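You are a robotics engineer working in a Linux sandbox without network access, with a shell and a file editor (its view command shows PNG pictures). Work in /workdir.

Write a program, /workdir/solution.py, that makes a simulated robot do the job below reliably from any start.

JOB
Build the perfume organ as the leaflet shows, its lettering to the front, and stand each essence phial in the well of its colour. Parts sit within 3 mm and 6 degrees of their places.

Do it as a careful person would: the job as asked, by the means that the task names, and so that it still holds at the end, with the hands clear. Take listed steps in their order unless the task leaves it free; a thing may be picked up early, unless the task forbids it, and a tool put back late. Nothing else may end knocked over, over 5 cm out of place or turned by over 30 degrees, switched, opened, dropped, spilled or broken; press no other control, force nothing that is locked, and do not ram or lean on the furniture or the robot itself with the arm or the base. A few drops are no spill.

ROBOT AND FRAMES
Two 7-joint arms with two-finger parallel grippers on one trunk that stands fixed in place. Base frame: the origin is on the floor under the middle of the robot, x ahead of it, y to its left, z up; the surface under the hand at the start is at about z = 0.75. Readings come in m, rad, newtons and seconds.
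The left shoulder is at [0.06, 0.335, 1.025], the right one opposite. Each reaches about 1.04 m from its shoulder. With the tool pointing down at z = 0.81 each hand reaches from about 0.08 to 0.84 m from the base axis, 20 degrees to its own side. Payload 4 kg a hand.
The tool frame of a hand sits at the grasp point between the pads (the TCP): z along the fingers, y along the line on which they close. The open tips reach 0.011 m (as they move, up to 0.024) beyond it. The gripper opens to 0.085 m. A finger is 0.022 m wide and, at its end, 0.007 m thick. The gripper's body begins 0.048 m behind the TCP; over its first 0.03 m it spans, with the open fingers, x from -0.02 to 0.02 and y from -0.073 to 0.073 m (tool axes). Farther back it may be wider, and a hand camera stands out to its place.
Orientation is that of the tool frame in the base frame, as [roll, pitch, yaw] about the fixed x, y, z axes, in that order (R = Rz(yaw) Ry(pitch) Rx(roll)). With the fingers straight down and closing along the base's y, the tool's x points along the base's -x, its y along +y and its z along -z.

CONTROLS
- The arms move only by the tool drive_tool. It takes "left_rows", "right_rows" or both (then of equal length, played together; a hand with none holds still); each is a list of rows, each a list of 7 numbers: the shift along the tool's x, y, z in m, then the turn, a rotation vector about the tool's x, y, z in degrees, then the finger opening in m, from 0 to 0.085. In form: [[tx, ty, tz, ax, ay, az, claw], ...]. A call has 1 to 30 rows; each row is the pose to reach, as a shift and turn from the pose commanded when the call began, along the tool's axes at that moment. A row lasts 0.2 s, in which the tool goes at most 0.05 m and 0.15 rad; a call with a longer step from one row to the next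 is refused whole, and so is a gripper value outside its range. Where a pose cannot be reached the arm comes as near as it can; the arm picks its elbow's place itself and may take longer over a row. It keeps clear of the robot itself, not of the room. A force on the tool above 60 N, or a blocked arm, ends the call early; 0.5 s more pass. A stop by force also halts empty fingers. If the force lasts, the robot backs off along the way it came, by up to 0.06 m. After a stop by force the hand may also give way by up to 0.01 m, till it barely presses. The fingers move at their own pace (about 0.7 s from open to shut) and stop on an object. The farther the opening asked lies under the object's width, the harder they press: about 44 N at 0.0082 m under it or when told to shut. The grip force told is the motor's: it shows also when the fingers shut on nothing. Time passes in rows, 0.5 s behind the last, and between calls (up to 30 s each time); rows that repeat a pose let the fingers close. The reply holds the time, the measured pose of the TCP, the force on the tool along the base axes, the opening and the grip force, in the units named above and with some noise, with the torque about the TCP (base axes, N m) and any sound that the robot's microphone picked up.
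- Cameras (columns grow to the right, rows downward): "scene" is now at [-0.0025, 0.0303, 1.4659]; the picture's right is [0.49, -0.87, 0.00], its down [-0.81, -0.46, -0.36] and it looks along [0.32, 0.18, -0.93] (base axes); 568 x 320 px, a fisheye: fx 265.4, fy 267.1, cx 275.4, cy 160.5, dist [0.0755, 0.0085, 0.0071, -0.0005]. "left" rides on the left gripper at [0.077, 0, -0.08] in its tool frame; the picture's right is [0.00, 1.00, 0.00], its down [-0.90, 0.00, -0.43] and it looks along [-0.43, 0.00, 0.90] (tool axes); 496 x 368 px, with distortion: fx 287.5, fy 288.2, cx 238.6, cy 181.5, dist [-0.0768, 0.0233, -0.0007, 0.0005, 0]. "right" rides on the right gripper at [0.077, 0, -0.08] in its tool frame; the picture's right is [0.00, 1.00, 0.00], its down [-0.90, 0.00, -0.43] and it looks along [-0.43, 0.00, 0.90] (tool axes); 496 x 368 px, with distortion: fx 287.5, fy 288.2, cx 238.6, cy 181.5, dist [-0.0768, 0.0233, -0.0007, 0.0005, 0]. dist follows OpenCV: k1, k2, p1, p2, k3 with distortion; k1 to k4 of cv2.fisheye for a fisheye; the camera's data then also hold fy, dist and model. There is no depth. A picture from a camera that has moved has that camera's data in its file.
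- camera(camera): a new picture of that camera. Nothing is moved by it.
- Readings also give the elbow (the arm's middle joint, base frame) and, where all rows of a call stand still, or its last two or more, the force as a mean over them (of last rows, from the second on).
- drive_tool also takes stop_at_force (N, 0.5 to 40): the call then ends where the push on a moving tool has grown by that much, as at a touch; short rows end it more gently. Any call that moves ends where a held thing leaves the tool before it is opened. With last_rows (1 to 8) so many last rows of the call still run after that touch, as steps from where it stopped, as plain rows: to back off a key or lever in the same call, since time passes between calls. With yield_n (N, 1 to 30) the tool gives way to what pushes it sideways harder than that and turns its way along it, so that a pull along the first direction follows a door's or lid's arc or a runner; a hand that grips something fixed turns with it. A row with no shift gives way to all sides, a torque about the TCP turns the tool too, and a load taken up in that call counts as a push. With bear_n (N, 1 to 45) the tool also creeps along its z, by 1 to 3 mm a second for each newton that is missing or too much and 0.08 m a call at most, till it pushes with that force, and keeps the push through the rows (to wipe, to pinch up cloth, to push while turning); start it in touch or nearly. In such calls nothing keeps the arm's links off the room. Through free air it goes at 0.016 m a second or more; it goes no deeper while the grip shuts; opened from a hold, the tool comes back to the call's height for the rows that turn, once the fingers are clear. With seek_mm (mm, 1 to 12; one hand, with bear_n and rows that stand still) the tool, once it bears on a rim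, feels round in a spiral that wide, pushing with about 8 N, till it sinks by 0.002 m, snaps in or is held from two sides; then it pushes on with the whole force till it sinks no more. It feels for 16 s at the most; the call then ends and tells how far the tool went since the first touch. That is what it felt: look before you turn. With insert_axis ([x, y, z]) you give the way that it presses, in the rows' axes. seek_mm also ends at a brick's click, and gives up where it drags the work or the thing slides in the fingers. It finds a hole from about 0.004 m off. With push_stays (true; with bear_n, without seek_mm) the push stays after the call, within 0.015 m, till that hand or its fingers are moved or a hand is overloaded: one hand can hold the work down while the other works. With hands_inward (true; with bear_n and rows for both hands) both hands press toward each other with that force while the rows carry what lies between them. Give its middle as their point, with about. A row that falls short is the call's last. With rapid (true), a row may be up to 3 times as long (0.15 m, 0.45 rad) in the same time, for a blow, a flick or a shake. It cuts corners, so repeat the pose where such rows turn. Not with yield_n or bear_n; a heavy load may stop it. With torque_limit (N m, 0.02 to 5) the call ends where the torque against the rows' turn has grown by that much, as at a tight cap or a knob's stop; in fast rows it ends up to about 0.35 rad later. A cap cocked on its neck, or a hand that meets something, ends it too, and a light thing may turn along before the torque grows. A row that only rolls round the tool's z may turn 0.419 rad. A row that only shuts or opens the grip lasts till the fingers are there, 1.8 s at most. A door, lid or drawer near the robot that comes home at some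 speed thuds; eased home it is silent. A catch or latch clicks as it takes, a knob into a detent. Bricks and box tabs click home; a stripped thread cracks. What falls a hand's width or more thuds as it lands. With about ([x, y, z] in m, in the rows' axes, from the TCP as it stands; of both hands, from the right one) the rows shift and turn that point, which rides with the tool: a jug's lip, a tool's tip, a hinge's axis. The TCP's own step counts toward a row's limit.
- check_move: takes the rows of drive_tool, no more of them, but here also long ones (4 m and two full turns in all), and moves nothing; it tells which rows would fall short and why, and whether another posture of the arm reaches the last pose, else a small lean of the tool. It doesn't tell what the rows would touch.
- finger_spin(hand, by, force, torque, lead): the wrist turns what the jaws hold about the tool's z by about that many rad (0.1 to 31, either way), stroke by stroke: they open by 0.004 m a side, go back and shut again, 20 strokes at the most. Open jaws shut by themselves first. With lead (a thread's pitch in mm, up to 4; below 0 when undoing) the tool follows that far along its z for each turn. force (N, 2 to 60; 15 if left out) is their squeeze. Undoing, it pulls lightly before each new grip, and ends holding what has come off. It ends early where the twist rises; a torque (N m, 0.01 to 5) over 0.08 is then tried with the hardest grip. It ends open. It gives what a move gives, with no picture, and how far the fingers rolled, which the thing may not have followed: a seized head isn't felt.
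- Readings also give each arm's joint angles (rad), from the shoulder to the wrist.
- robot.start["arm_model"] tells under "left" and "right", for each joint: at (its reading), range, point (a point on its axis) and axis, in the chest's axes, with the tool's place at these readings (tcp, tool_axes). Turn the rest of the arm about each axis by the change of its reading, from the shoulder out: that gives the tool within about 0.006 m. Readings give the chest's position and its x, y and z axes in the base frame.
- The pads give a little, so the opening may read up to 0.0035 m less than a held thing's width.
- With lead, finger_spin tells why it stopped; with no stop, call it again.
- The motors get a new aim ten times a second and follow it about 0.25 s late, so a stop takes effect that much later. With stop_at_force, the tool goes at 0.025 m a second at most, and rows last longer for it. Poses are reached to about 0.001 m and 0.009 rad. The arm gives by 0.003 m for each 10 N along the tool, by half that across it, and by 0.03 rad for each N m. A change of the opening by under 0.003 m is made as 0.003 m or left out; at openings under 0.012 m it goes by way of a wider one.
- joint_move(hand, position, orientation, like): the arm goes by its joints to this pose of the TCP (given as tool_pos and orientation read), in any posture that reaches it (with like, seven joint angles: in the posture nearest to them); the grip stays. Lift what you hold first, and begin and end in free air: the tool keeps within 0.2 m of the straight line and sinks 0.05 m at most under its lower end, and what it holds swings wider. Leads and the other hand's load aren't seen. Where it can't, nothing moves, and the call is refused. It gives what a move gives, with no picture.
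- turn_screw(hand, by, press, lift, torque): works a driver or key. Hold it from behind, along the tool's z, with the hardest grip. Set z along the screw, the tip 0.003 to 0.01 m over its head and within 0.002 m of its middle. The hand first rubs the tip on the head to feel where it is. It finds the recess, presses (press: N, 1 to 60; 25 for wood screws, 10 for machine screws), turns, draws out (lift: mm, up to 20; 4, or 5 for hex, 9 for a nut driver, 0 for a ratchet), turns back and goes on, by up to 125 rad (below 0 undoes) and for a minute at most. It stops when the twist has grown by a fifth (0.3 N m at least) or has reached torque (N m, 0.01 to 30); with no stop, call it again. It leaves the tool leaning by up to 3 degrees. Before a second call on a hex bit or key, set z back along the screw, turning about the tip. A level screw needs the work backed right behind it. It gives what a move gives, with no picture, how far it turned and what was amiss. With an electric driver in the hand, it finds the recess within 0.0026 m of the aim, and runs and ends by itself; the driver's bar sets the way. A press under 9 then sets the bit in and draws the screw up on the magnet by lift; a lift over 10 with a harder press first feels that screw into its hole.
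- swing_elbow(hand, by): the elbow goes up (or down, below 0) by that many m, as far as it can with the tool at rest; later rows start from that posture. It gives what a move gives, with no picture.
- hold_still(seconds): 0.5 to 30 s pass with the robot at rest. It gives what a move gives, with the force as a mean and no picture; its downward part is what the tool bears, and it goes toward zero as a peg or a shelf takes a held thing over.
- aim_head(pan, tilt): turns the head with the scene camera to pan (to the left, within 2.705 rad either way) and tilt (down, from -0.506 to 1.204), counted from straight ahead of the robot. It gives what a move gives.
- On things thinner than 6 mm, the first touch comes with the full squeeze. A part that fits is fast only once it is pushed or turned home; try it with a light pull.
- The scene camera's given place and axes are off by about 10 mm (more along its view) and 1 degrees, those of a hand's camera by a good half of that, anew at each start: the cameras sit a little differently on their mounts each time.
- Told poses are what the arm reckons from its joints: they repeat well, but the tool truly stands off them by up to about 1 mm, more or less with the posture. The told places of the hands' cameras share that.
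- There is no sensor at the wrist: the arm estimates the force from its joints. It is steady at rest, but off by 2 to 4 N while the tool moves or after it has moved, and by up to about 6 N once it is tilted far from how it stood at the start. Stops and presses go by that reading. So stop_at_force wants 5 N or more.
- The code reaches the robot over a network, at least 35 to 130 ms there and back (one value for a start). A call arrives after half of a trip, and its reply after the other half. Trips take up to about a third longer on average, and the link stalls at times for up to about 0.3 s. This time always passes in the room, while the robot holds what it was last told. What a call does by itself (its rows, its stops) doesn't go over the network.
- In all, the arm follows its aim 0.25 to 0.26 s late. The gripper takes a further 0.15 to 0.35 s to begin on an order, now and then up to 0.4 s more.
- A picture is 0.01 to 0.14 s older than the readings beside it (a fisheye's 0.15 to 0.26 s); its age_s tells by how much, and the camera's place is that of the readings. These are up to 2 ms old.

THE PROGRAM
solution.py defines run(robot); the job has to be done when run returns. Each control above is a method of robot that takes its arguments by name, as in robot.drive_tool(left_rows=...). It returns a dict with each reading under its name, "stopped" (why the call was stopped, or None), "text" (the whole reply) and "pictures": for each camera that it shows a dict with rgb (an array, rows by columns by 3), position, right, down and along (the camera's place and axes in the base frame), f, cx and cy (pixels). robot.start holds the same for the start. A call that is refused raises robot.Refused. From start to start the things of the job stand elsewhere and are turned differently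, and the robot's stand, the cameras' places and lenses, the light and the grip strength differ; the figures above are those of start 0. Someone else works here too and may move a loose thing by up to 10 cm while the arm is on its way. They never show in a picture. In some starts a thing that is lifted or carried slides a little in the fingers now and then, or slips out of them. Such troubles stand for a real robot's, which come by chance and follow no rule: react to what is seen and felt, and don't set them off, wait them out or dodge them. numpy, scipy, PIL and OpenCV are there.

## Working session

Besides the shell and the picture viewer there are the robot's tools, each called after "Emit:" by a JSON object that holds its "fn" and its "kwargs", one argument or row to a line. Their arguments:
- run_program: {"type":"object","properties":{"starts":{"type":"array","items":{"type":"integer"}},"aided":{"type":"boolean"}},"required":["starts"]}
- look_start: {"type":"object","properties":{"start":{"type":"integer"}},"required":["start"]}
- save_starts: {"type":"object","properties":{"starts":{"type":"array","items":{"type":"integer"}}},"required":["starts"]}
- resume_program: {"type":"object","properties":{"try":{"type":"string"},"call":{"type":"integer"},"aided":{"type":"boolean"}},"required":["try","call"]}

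Start 0 reads:
time_s: 0.0
left_tool_pos: [0.5206, 0.156, 1.016]
left_orientation: [3.141, 0.0, -3.141]
left_contact_force: [0.0, 0.0, 0.0]
left_moment: [0.0, 0.0, 0.0]
left_width: 0.0853
left_gripper_force: 0.1
left_joint angles: [0.012, 0.529, -0.585, 1.339, 0.29, 1.358, 2.546]
left_elbow: [0.2688, 0.3341, 1.39]
right_tool_pos: [0.4144, -0.1991, 1.0888]
right_orientation: [-3.142, 0.002, -3.14]
right_contact_force: [0.0, 0.0, 0.0]
right_moment: [0.0, 0.0, 0.0]
right_width: 0.0853
right_gripper_force: 0.0
right_joint angles: [-0.527, 0.379, -1.255, 1.522, 0.361, 1.499, 2.41]
right_elbow: [0.185, -0.4137, 1.4179]
chest position: [-0.0001, -0.0, 1.0247]
chest axes: [[1.0, 0.0004, 0.0], [-0.0004, 1.0, 0.0], [0.0, 0.0, 1.0]]
head pan, tilt: [0.515, 1.201]
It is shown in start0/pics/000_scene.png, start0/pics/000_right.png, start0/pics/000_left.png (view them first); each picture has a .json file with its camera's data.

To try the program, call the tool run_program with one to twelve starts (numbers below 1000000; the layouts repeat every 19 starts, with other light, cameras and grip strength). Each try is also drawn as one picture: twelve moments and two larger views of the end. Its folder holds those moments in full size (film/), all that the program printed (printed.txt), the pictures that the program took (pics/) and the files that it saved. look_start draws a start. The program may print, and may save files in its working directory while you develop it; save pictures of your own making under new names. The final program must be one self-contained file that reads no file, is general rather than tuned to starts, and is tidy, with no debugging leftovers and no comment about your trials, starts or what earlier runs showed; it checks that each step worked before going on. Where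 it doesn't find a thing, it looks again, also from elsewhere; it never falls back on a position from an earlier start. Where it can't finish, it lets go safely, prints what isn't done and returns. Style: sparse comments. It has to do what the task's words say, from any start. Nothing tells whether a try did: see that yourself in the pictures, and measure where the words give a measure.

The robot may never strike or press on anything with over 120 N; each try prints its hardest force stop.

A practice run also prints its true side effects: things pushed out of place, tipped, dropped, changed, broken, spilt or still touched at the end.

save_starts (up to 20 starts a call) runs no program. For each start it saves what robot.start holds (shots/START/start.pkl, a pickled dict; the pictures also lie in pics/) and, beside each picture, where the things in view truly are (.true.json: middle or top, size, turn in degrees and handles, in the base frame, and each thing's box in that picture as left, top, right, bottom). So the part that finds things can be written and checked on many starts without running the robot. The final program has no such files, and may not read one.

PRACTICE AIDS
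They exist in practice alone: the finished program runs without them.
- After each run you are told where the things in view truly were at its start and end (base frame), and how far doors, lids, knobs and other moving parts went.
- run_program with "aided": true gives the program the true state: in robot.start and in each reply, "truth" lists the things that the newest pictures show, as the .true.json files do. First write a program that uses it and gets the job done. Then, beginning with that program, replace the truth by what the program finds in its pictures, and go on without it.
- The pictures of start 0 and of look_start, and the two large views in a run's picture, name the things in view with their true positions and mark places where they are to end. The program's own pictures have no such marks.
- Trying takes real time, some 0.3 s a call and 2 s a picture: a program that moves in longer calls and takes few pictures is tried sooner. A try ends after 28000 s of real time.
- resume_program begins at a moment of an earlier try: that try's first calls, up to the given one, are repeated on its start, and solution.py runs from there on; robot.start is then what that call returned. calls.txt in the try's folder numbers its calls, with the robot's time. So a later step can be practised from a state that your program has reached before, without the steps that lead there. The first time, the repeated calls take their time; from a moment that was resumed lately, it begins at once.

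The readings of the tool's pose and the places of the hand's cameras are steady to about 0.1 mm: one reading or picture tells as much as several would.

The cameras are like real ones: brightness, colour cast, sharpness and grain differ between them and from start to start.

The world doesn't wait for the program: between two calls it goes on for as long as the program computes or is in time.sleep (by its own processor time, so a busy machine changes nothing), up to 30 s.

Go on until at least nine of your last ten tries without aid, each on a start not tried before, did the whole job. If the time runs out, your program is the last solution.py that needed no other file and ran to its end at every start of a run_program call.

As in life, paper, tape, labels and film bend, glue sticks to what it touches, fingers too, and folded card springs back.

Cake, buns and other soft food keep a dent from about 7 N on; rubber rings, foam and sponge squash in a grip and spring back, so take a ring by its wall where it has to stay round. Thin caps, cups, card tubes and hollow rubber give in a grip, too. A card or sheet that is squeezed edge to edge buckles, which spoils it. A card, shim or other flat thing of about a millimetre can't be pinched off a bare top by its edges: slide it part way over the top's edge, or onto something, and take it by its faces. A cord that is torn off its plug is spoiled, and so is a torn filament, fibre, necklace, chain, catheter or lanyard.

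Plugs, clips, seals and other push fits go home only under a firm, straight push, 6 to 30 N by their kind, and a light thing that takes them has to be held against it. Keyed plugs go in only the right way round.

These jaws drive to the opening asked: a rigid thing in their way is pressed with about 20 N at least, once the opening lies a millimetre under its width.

```bash
cd /workdir; ls -laR . | head -50; cat start0/pics/*.json; nproc; free -g; python3 -c "import cv2, scipy, numpy; print(cv2.__version__, scipy.__version__, numpy.__version__)"; pip list 2>/dev/null
```

```text
.:
total 16
drwxr-xr-x  4 agent agent 4096 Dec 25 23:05 .
drwxr-xr-x 22 root  root  4096 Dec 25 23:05 ..
drwxr-xr-x  2 agent agent 4096 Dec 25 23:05 pics
drwxr-xr-x  3 agent agent 4096 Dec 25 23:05 start0

./pics:
total 8
drwxr-xr-x 2 agent agent 4096 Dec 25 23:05 .
drwxr-xr-x 4 agent agent 4096 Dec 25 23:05 ..

./start0:
total 12
drwxr-xr-x 3 agent agent 4096 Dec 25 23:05 .
drwxr-xr-x 4 agent agent 4096 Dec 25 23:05 ..
drwxr-xr-x 2 agent agent 4096 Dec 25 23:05 pics

./start0/pics:
total 920
drwxr-xr-x 2 agent agent   4096 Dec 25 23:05 .
drwxr-xr-x 3 agent agent   4096 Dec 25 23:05 ..
-rw-r--r-- 1 agent agent    276 Jan  1  1970 000_left.json
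-rw-r--r-- 1 agent agent 304462 Jan  1  1970 000_left.png
-rw-r--r-- 1 agent agent    275 Jan  1  1970 000_right.json
-rw-r--r-- 1 agent agent 296519 Jan  1  1970 000_right.png
-rw-r--r-- 1 agent agent    273 Jan  1  1970 000_scene.json
-rw-r--r-- 1 agent agent 311567 Jan  1  1970 000_scene.png
{"position": [0.4437, 0.1566, 1.0951], "right": [0.0006, 1.0, -0.0005], "down": [0.9027, -0.0004, 0.4303], "along": [0.4303, -0.0006, -0.9027], "f": 287.5, "cx": 238.6, "cy": 181.5, "fy": 288.2, "dist": [-0.0768, 0.0233, -0.0007, 0.0005, 0], "model": "radial", "age_s": 0.035}{"position": [0.3377, -0.1985, 1.1686], "right": [-0.0016, 1.0, 0.0004], "down": [0.9019, 0.0013, 0.4322], "along": [0.4322, 0.0009, -0.9019], "f": 287.5, "cx": 238.6, "cy": 181.5, "fy": 288.2, "dist": [-0.0768, 0.0233, -0.0007, 0.0005, 0], "model": "radial", "age_s": 0.045}{"position": [-0.0025, 0.0303, 1.4659], "right": [0.4929, -0.8701, 0.0], "down": [-0.811, -0.4594, -0.3624], "along": [0.3153, 0.1786, -0.932], "f": 265.4, "cx": 275.4, "cy": 160.5, "fy": 267.1, "dist": [0.0755, 0.0085, 0.0071, -0.0005], "model": "fisheye", "age_s": 0.205}2
               total        used        free      shared  buff/cache   available
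Mem:               3           0           3           0           0           3
Swap:              0           0           0
4.12.0 1.16.1 2.3.5
```

View /workdir/start0/pics/000_scene.png

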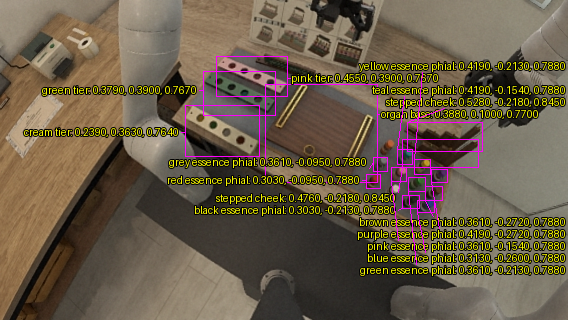

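View /workdir/start0/pics/000_right.png

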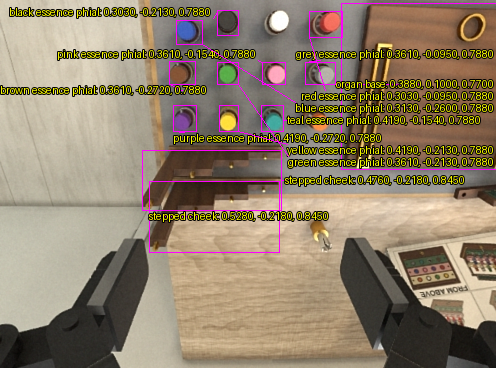

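View /workdir/start0/pics/000_left.png

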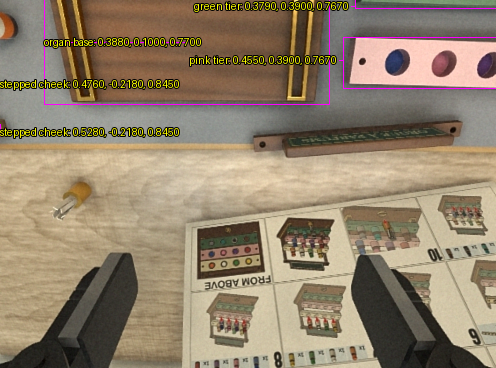

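Emit:
{"fn": "save_starts", "kwargs": {
  "starts": [0,1,2,3,4,5,6,7,8,9,10,11,12,13,14,15,16,17,18]
}}

```text
shots/0: start.pkl, pics/000_scene.true.json, pics/000_right.true.json, pics/000_left.true.json
shots/1: start.pkl, pics/000_scene.true.json, pics/000_right.true.json, pics/000_left.true.json
shots/2: start.pkl, pics/000_scene.true.json, pics/000_right.true.json, pics/000_left.true.json
shots/3: start.pkl, pics/000_scene.true.json, pics/000_right.true.json, pics/000_left.true.json
shots/4: start.pkl, pics/000_scene.true.json, pics/000_right.true.json, pics/000_left.true.json
shots/5: start.pkl, pics/000_scene.true.json, pics/000_right.true.json, pics/000_left.true.json
shots/6: start.pkl, pics/000_scene.true.json, pics/000_right.true.json, pics/000_left.true.json
shots/7: start.pkl, pics/000_scene.true.json, pics/000_right.true.json, pics/000_left.true.json
shots/8: start.pkl, pics/000_scene.true.json, pics/000_right.true.json, pics/000_left.true.json
shots/9: start.pkl, pics/000_scene.true.json, pics/000_right.true.json, pics/000_left.true.json
shots/10: start.pkl, pics/000_scene.true.json, pics/000_right.true.json, pics/000_left.true.json
shots/11: start.pkl, pics/000_scene.true.json, pics/000_right.true.json, pics/000_left.true.json
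shots/12: start.pkl, pics/000_scene.true.json, pics/000_right.true.json, pics/000_left.true.json
shots/13: start.pkl, pics/000_scene.true.json, pics/000_right.true.json, pics/000_left.true.json
shots/14: start.pkl, pics/000_scene.true.json, pics/000_right.true.json, pics/000_left.true.json
shots/15: start.pkl, pics/000_scene.true.json, pics/000_right.true.json, pics/000_left.true.json
shots/16: start.pkl, pics/000_scene.true.json, pics/000_right.true.json, pics/000_left.true.json
shots/17: start.pkl, pics/000_scene.true.json, pics/000_right.true.json, pics/000_left.true.json
shots/18: start.pkl, pics/000_scene.true.json, pics/000_right.true.json, pics/000_left.true.json
```

```bash
cd /workdir; ls shots/0 shots/0/pics; python3 - <<'E'
import json,pickle
for c in ['scene','right','left']:
    print(c); d=json.load(open(f'shots/0/pics/000_{c}.true.json'))
    for x in (d if isinstance(d,list) else [d]): print(x)
s=pickle.load(open('shots/0/start.pkl','rb'))
for k,v in s.items():
    if k=='pictures': print({c:{kk:(vv if kk!='rgb' else vv.shape) for kk,vv in p.items()} for c,p in v.items()})
    else: print(k,v)
E
```

```text
shots/0:
pics
start.pkl

shots/0/pics:
000_left.json
000_left.png
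000_left.true.json
000_right.json
000_right.png
000_right.true.json
000_scene.json
000_scene.png
000_scene.true.json
scene
{'time_s': 0.0, 'things': [{'name': 'organ base', 'centre': [0.388, 0.1, 0.77], 'size': [0.27, 0.22, 0.023], 'yaw': -90.0, 'tilt': 0, 'foot_top_z': [0.759, 0.782], 'box': [265, 84, 377, 182]}, {'name': 'stepped cheek', 'centre': [0.476, -0.218, 0.845], 'size': [0.01, 0.162, 0.172], 'yaw': -180.0, 'tilt': 0, 'foot_top_z': [0.759, 0.931], 'box': [402, 139, 478, 167]}, {'name': 'stepped cheek', 'centre': [0.528, -0.218, 0.845], 'size': [0.01, 0.162, 0.172], 'yaw': -180.0, 'tilt': 0, 'foot_top_z': [0.759, 0.931], 'box': [407, 122, 482, 151]}, {'name': 'green tier', 'centre': [0.379, 0.39, 0.767], 'size': [0.244, 0.044, 0.017], 'yaw': -90.0, 'tilt': 0, 'foot_top_z': [0.759, 0.776], 'box': [203, 71, 275, 115]}, {'name': 'brown essence phial', 'centre': [0.361, -0.272, 0.788], 'size': [0.025, 0.025, 0.058], 'yaw': -69.0, 'tilt': 0, 'foot_top_z': [0.759, 0.817], 'box': [425, 186, 442, 200]}, {'name': 'black essence phial', 'centre': [0.303, -0.213, 0.788], 'size': [0.025, 0.025, 0.058], 'yaw': -134.0, 'tilt': 0, 'foot_top_z': [0.759, 0.817], 'box': [402, 195, 419, 208]}, {'name': 'teal essence phial', 'centre': [0.419, -0.154, 0.788], 'size': [0.025, 0.025, 0.058], 'yaw': -43.0, 'tilt': 0, 'foot_top_z': [0.759, 0.817], 'box': [397, 149, 412, 164]}, {'name': 'grey essence phial', 'centre': [0.361, -0.095, 0.788], 'size': [0.025, 0.025, 0.058], 'yaw': -108.0, 'tilt': 0, 'foot_top_z': [0.759, 0.817], 'box': [373, 157, 387, 171]}, {'name': 'pink tier', 'centre': [0.455, 0.39, 0.767], 'size': [0.244, 0.044, 0.017], 'yaw': -90.0, 'tilt': 0, 'foot_top_z': [0.759, 0.776], 'box': [216, 56, 287, 96]}, {'name': 'red essence phial', 'centre': [0.303, -0.095, 0.788], 'size':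 [0.025, 0.025, 0.058], 'yaw': -160.0, 'tilt': 0, 'foot_top_z': [0.759, 0.817], 'box': [366, 174, 380, 188]}, {'name': 'purple essence phial', 'centre': [0.419, -0.272, 0.788], 'size': [0.025, 0.025, 0.058], 'yaw': -17.0, 'tilt': 0, 'foot_top_z': [0.759, 0.817], 'box': [431, 169, 447, 182]}, {'name': 'pink essence phial', 'centre': [0.361, -0.154, 0.788], 'size': [0.025, 0.025, 0.058], 'yaw': -95.0, 'tilt': 0, 'foot_top_z': [0.759, 0.817], 'box': [391, 167, 406, 181]}, {'name': 'blue essence phial', 'centre': [0.313, -0.26, 0.788], 'size': [0.025, 0.025, 0.058], 'yaw': 116.0, 'tilt': 0, 'foot_top_z': [0.759, 0.817], 'box': [417, 200, 434, 212]}, {'name': 'cream tier', 'centre': [0.239, 0.363, 0.764], 'size': [0.244, 0.044, 0.017], 'yaw': -91.0, 'tilt': 12, 'foot_top_z': [0.75, 0.777], 'box': [185, 105, 259, 156]}, {'name': 'yellow essence phial', 'centre': [0.419, -0.213, 0.788], 'size': [0.025, 0.025, 0.058], 'yaw': -30.0, 'tilt': 0, 'foot_top_z': [0.759, 0.817], 'box': [414, 159, 430, 174]}, {'name': 'green essence phial', 'centre': [0.361, -0.213, 0.788], 'size': [0.025, 0.025, 0.058], 'yaw': -82.0, 'tilt': 0, 'foot_top_z': [0.759, 0.817], 'box': [408, 177, 425, 191]}]}
right
{'time_s': 0.0, 'things': [{'name': 'organ base', 'centre': [0.388, 0.1, 0.77], 'size': [0.27, 0.22, 0.023], 'yaw': -90.0, 'tilt': 0, 'foot_top_z': [0.759, 0.782], 'box': [341, 3, 502, 169]}, {'name': 'stepped cheek', 'centre': [0.476, -0.218, 0.845], 'size': [0.01, 0.162, 0.172], 'yaw': -180.0, 'tilt': 0, 'foot_top_z': [0.759, 0.931], 'box': [142, 150, 281, 210]}, {'name': 'stepped cheek', 'centre': [0.528, -0.218, 0.845], 'size': [0.01, 0.162, 0.172], 'yaw': -180.0, 'tilt': 0, 'foot_top_z': [0.759, 0.931], 'box': [149, 181, 279, 252]}, {'name': 'green tier', 'centre': [0.379, 0.39, 0.767], 'size':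 [0.244, 0.044, 0.017], 'yaw': -90.0, 'tilt': 0, 'foot_top_z': [0.759, 0.776]}, {'name': 'brown essence phial', 'centre': [0.361, -0.272, 0.788], 'size': [0.025, 0.025, 0.058], 'yaw': -69.0, 'tilt': 0, 'foot_top_z': [0.759, 0.817], 'box': [169, 61, 195, 84]}, {'name': 'black essence phial', 'centre': [0.303, -0.213, 0.788], 'size': [0.025, 0.025, 0.058], 'yaw': -134.0, 'tilt': 0, 'foot_top_z': [0.759, 0.817], 'box': [217, 10, 238, 35]}, {'name': 'teal essence phial', 'centre': [0.419, -0.154, 0.788], 'size': [0.025, 0.025, 0.058], 'yaw': -43.0, 'tilt': 0, 'foot_top_z': [0.759, 0.817], 'box': [261, 105, 283, 131]}, {'name': 'grey essence phial', 'centre': [0.361, -0.095, 0.788], 'size': [0.025, 0.025, 0.058], 'yaw': -108.0, 'tilt': 0, 'foot_top_z': [0.759, 0.817], 'box': [305, 62, 335, 84]}, {'name': 'pink tier', 'centre': [0.455, 0.39, 0.767], 'size': [0.244, 0.044, 0.017], 'yaw': -90.0, 'tilt': 0, 'foot_top_z': [0.759, 0.776]}, {'name': 'red essence phial', 'centre': [0.303, -0.095, 0.788], 'size': [0.025, 0.025, 0.058], 'yaw': -160.0, 'tilt': 0, 'foot_top_z': [0.759, 0.817], 'box': [309, 11, 342, 37]}, {'name': 'purple essence phial', 'centre': [0.419, -0.272, 0.788], 'size': [0.025, 0.025, 0.058], 'yaw': -17.0, 'tilt': 0, 'foot_top_z': [0.759, 0.817], 'box': [173, 105, 196, 131]}, {'name': 'pink essence phial', 'centre': [0.361, -0.154, 0.788], 'size': [0.025, 0.025, 0.058], 'yaw': -95.0, 'tilt': 0, 'foot_top_z': [0.759, 0.817], 'box': [262, 62, 285, 84]}, {'name': 'blue essence phial', 'centre': [0.313, -0.26, 0.788], 'size': [0.025, 0.025, 0.058], 'yaw': 116.0, 'tilt': 0, 'foot_top_z': [0.759, 0.817], 'box': [176, 20, 202, 44]}, {'name': 'cream tier', 'centre': [0.239, 0.363, 0.764], 'size': [0.244, 0.044, 0.017], 'yaw': -91.0, 'tilt': 12, 'foot_top_z': [0.75, 0.777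]}, {'name': 'yellow essence phial', 'centre': [0.419, -0.213, 0.788], 'size': [0.025, 0.025, 0.058], 'yaw': -30.0, 'tilt': 0, 'foot_top_z': [0.759, 0.817], 'box': [219, 105, 238, 131]}, {'name': 'green essence phial', 'centre': [0.361, -0.213, 0.788], 'size': [0.025, 0.025, 0.058], 'yaw': -82.0, 'tilt': 0, 'foot_top_z': [0.759, 0.817], 'box': [217, 62, 238, 84]}]}
left
{'time_s': 0.0, 'things': [{'name': 'organ base', 'centre': [0.388, 0.1, 0.77], 'size': [0.27, 0.22, 0.023], 'yaw': -90.0, 'tilt': 0, 'foot_top_z': [0.759, 0.782], 'box': [44, -18, 329, 104]}, {'name': 'stepped cheek', 'centre': [0.476, -0.218, 0.845], 'size': [0.01, 0.162, 0.172], 'yaw': -180.0, 'tilt': 0, 'foot_top_z': [0.759, 0.931], 'box': [-23, 78, -16, 89]}, {'name': 'stepped cheek', 'centre': [0.528, -0.218, 0.845], 'size': [0.01, 0.162, 0.172], 'yaw': -180.0, 'tilt': 0, 'foot_top_z': [0.759, 0.931], 'box': [-24, 124, 0, 136]}, {'name': 'green tier', 'centre': [0.379, 0.39, 0.767], 'size': [0.244, 0.044, 0.017], 'yaw': -90.0, 'tilt': 0, 'foot_top_z': [0.759, 0.776], 'box': [355, -17, 499, 8]}, {'name': 'brown essence phial', 'centre': [0.361, -0.272, 0.788], 'size': [0.025, 0.025, 0.058], 'yaw': -69.0, 'tilt': 0, 'foot_top_z': [0.759, 0.817]}, {'name': 'black essence phial', 'centre': [0.303, -0.213, 0.788], 'size': [0.025, 0.025, 0.058], 'yaw': -134.0, 'tilt': 0, 'foot_top_z': [0.759, 0.817]}, {'name': 'teal essence phial', 'centre': [0.419, -0.154, 0.788], 'size': [0.025, 0.025, 0.058], 'yaw': -43.0, 'tilt': 0, 'foot_top_z': [0.759, 0.817]}, {'name': 'grey essence phial', 'centre': [0.361, -0.095, 0.788], 'size': [0.025, 0.025, 0.058], 'yaw': -108.0, 'tilt': 0, 'foot_top_z': [0.759, 0.817]}, {'name': 'pink tier', 'centre': [0.455, 0.39, 0.767], 'size': [0.244, 0.044, 0.017], 'yaw': -90.0, 'tilt':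 0, 'foot_top_z': [0.759, 0.776], 'box': [343, 37, 501, 88]}, {'name': 'red essence phial', 'centre': [0.303, -0.095, 0.788], 'size': [0.025, 0.025, 0.058], 'yaw': -160.0, 'tilt': 0, 'foot_top_z': [0.759, 0.817]}, {'name': 'purple essence phial', 'centre': [0.419, -0.272, 0.788], 'size': [0.025, 0.025, 0.058], 'yaw': -17.0, 'tilt': 0, 'foot_top_z': [0.759, 0.817]}, {'name': 'pink essence phial', 'centre': [0.361, -0.154, 0.788], 'size': [0.025, 0.025, 0.058], 'yaw': -95.0, 'tilt': 0, 'foot_top_z': [0.759, 0.817]}, {'name': 'blue essence phial', 'centre': [0.313, -0.26, 0.788], 'size': [0.025, 0.025, 0.058], 'yaw': 116.0, 'tilt': 0, 'foot_top_z': [0.759, 0.817]}, {'name': 'cream tier', 'centre': [0.239, 0.363, 0.764], 'size': [0.244, 0.044, 0.017], 'yaw': -91.0, 'tilt': 12, 'foot_top_z': [0.75, 0.777]}, {'name': 'yellow essence phial', 'centre': [0.419, -0.213, 0.788], 'size': [0.025, 0.025, 0.058], 'yaw': -30.0, 'tilt': 0, 'foot_top_z': [0.759, 0.817]}, {'name': 'green essence phial', 'centre': [0.361, -0.213, 0.788], 'size': [0.025, 0.025, 0.058], 'yaw': -82.0, 'tilt': 0, 'foot_top_z': [0.759, 0.817]}]}
stopped None
text time_s: 0.0
left_tool_pos: [0.5206, 0.156, 1.016]
left_orientation: [3.141, 0.0, -3.141]
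left_contact_force: [0.0, 0.0, 0.0]
left_moment: [0.0, 0.0, 0.0]
left_width: 0.0853
left_gripper_force: 0.1
left_joint angles: [0.012, 0.529, -0.585, 1.339, 0.29, 1.358, 2.546]
left_elbow: [0.2688, 0.3341, 1.39]
right_tool_pos: [0.4144, -0.1991, 1.0888]
right_orientation: [-3.142, 0.002, -3.14]
right_contact_force: [0.0, 0.0, 0.0]
right_moment: [0.0, 0.0, 0.0]
right_width: 0.0853
right_gripper_force: 0.0
right_joint angles: [-0.527, 0.379, -1.255, 1.522, 0.361, 1.499, 2.41]
right_elbow: [0.185, -0.4137, 1.4179]
chest position: [-0.0001, -0.0, 1.0247]
chest axes: [[1.0, 0.0004, 0.0], [-0.0004, 1.0, 0.0], [0.0, 0.0, 1.0]]
head pan, tilt: [0.515, 1.201]
time_s 0.0
left_tool_pos [0.5206, 0.156, 1.016]
left_orientation [3.141, 0.0, -3.141]
left_contact_force [0.0, 0.0, 0.0]
left_moment [0.0, 0.0, 0.0]
left_width 0.0853
left_gripper_force 0.1
left_joint angles [0.012, 0.529, -0.585, 1.339, 0.29, 1.358, 2.546]
left_elbow [0.2688, 0.3341, 1.39]
right_tool_pos [0.4144, -0.1991, 1.0888]
right_orientation [-3.142, 0.002, -3.14]
right_contact_force [0.0, 0.0, 0.0]
right_moment [0.0, 0.0, 0.0]
right_width 0.0853
right_gripper_force 0.0
right_joint angles [-0.527, 0.379, -1.255, 1.522, 0.361, 1.499, 2.41]
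right_elbow [0.185, -0.4137, 1.4179]
chest position [-0.0001, -0.0, 1.0247]
chest axes [[1.0, 0.0004, 0.0], [-0.0004, 1.0, 0.0], [0.0, 0.0, 1.0]]
head pan, tilt [0.515, 1.201]
{'scene': {'position': array([-0.0025,  0.0303,  1.4659]), 'right': array([ 0.4929, -0.8701,  0.    ]), 'down': array([-0.811 , -0.4594, -0.3624]), 'along': array([ 0.3153,  0.1786, -0.932 ]), 'f': 265.4, 'cx': 275.4, 'cy': 160.5, 'fy': 267.1, 'dist': array([ 0.0755,  0.0085,  0.0071, -0.0005]), 'model': 'fisheye', 'age_s': 0.205, 'rgb': (320, 568, 3)}, 'right': {'position': array([ 0.3377, -0.1985,  1.1686]), 'right': array([-1.6e-03,  1.0e+00,  4.0e-04]), 'down': array([0.9019, 0.0013, 0.4322]), 'along': array([ 4.322e-01,  9.000e-04, -9.019e-01]), 'f': 287.5, 'cx': 238.6, 'cy': 181.5, 'fy': 288.2, 'dist': array([-0.0768,  0.0233, -0.0007,  0.0005,  0.    ]), 'model': 'radial', 'age_s': 0.045, 'rgb': (368, 496, 3)}, 'left': {'position': array([0.4437, 0.1566, 1.0951]), 'right': array([ 6.e-04,  1.e+00, -5.e-04]), 'down': array([ 9.027e-01, -4.000e-04,  4.303e-01]), 'along': array([ 4.303e-01, -6.000e-04, -9.027e-01]), 'f': 287.5, 'cx': 238.6, 'cy': 181.5, 'fy': 288.2, 'dist': array([-0.0768,  0.0233, -0.0007,  0.0005,  0.    ]), 'model': 'radial', 'age_s': 0.035, 'rgb': (368, 496, 3)}}
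arm_model {'left': {'at': [0.01309, 0.52901, -0.58556, 1.33867, 0.28938, 1.35822, 2.54626], 'range': [[-3.05433, 3.05433], [-2.19911, 2.19911], [-3.05433, 3.05433], [0.03491, 2.53073], [-3.05433, 3.05433], [-2.04204, 2.04204], [-3.05433, 3.05433]], 'point': [[0.06, 0.33, -0.1284], [0.0601, 0.3354, 0.0], [0.1663, 0.3404, 0.1816], [0.2694, 0.3337, 0.365], [0.4349, 0.2141, 0.3229], [0.5206, 0.1559, 0.3006], [0.5205, 0.1557, 0.1331]], 'axis': [[0.0, 0.0, -1.0], [0.013, 0.9999, 0.0], [0.5046, -0.0066, 0.8633], [0.4879, 0.8272, -0.2789], [0.8093, -0.5483, -0.2107], [0.5609, 0.8279, 0.0], [0.0002, -0.0002, -1.0]], 'slides': [False, False, False, False, False, False, False], 'tcp': [0.5206, 0.1557, -0.0089], 'tool_axes': [[-1.0, 0.0001, -0.0002], [0.0001, 1.0, -0.0002], [0.0002, -0.0002, -1.0]]}, 'right': {'at': [-0.52639, 0.37874, -1.25507, 1.52228, 0.36093, 1.49906, 2.411], 'range': [[-3.05433, 3.05433], [-2.19911, 2.19911], [-3.05433, 3.05433], [0.03491, 2.53073], [-3.05433, 3.05433], [-2.04204, 2.04204], [-3.05433, 3.05433]], 'point': [[0.06, -0.33, -0.1284], [0.0573, -0.3346, 0.0], [0.1213, -0.3792, 0.1955], [0.1847, -0.4138, 0.3932], [0.3354, -0.2702, 0.3809], [0.4139, -0.1994, 0.3735], [0.4141, -0.1991, 0.2061]], 'axis': [[0.0, 0.0, 1.0], [0.5024, 0.8646, 0.0], [-0.3196, 0.1857, -0.9292], [-0.6077, 0.7122, 0.3514], [-0.7417, -0.6672, 0.0697], [-0.6688, 0.7434, -0.001], [-0.0022, -0.0006, 1.0]], 'slides': [False, False, False, False, False, False, False], 'tcp': [0.4144, -0.1991, 0.064], 'tool_axes': [[-1.0, -0.002, -0.0022], [-0.002, 1.0, 0.0006], [0.0022, 0.0006, -1.0]]}}
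```

```bash
cd /workdir; mkdir -p v; python3 - <<'E'
import cv2,numpy as np
ims=[cv2.imread(f'shots/{i}/pics/000_scene.png') for i in range(19)]
for k in range(0,19,6):
    g=ims[k:k+6]
    while len(g)<6: g.append(np.zeros_like(ims[0]))
    m=np.vstack([np.hstack(g[i:i+2]) for i in range(0,6,2)])
    cv2.imwrite(f'v/sc{k}.png',cv2.resize(m,None,fx=1.5,fy=1.5,interpolation=cv2.INTER_CUBIC))
for c in ['left','right','scene']:
    cv2.imwrite(f'v/0{c}.png',cv2.resize(cv2.imread(f'shots/0/pics/000_{c}.png'),None,fx=3,fy=3,interpolation=cv2.INTER_CUBIC))
E
```

```text
(no output)
```

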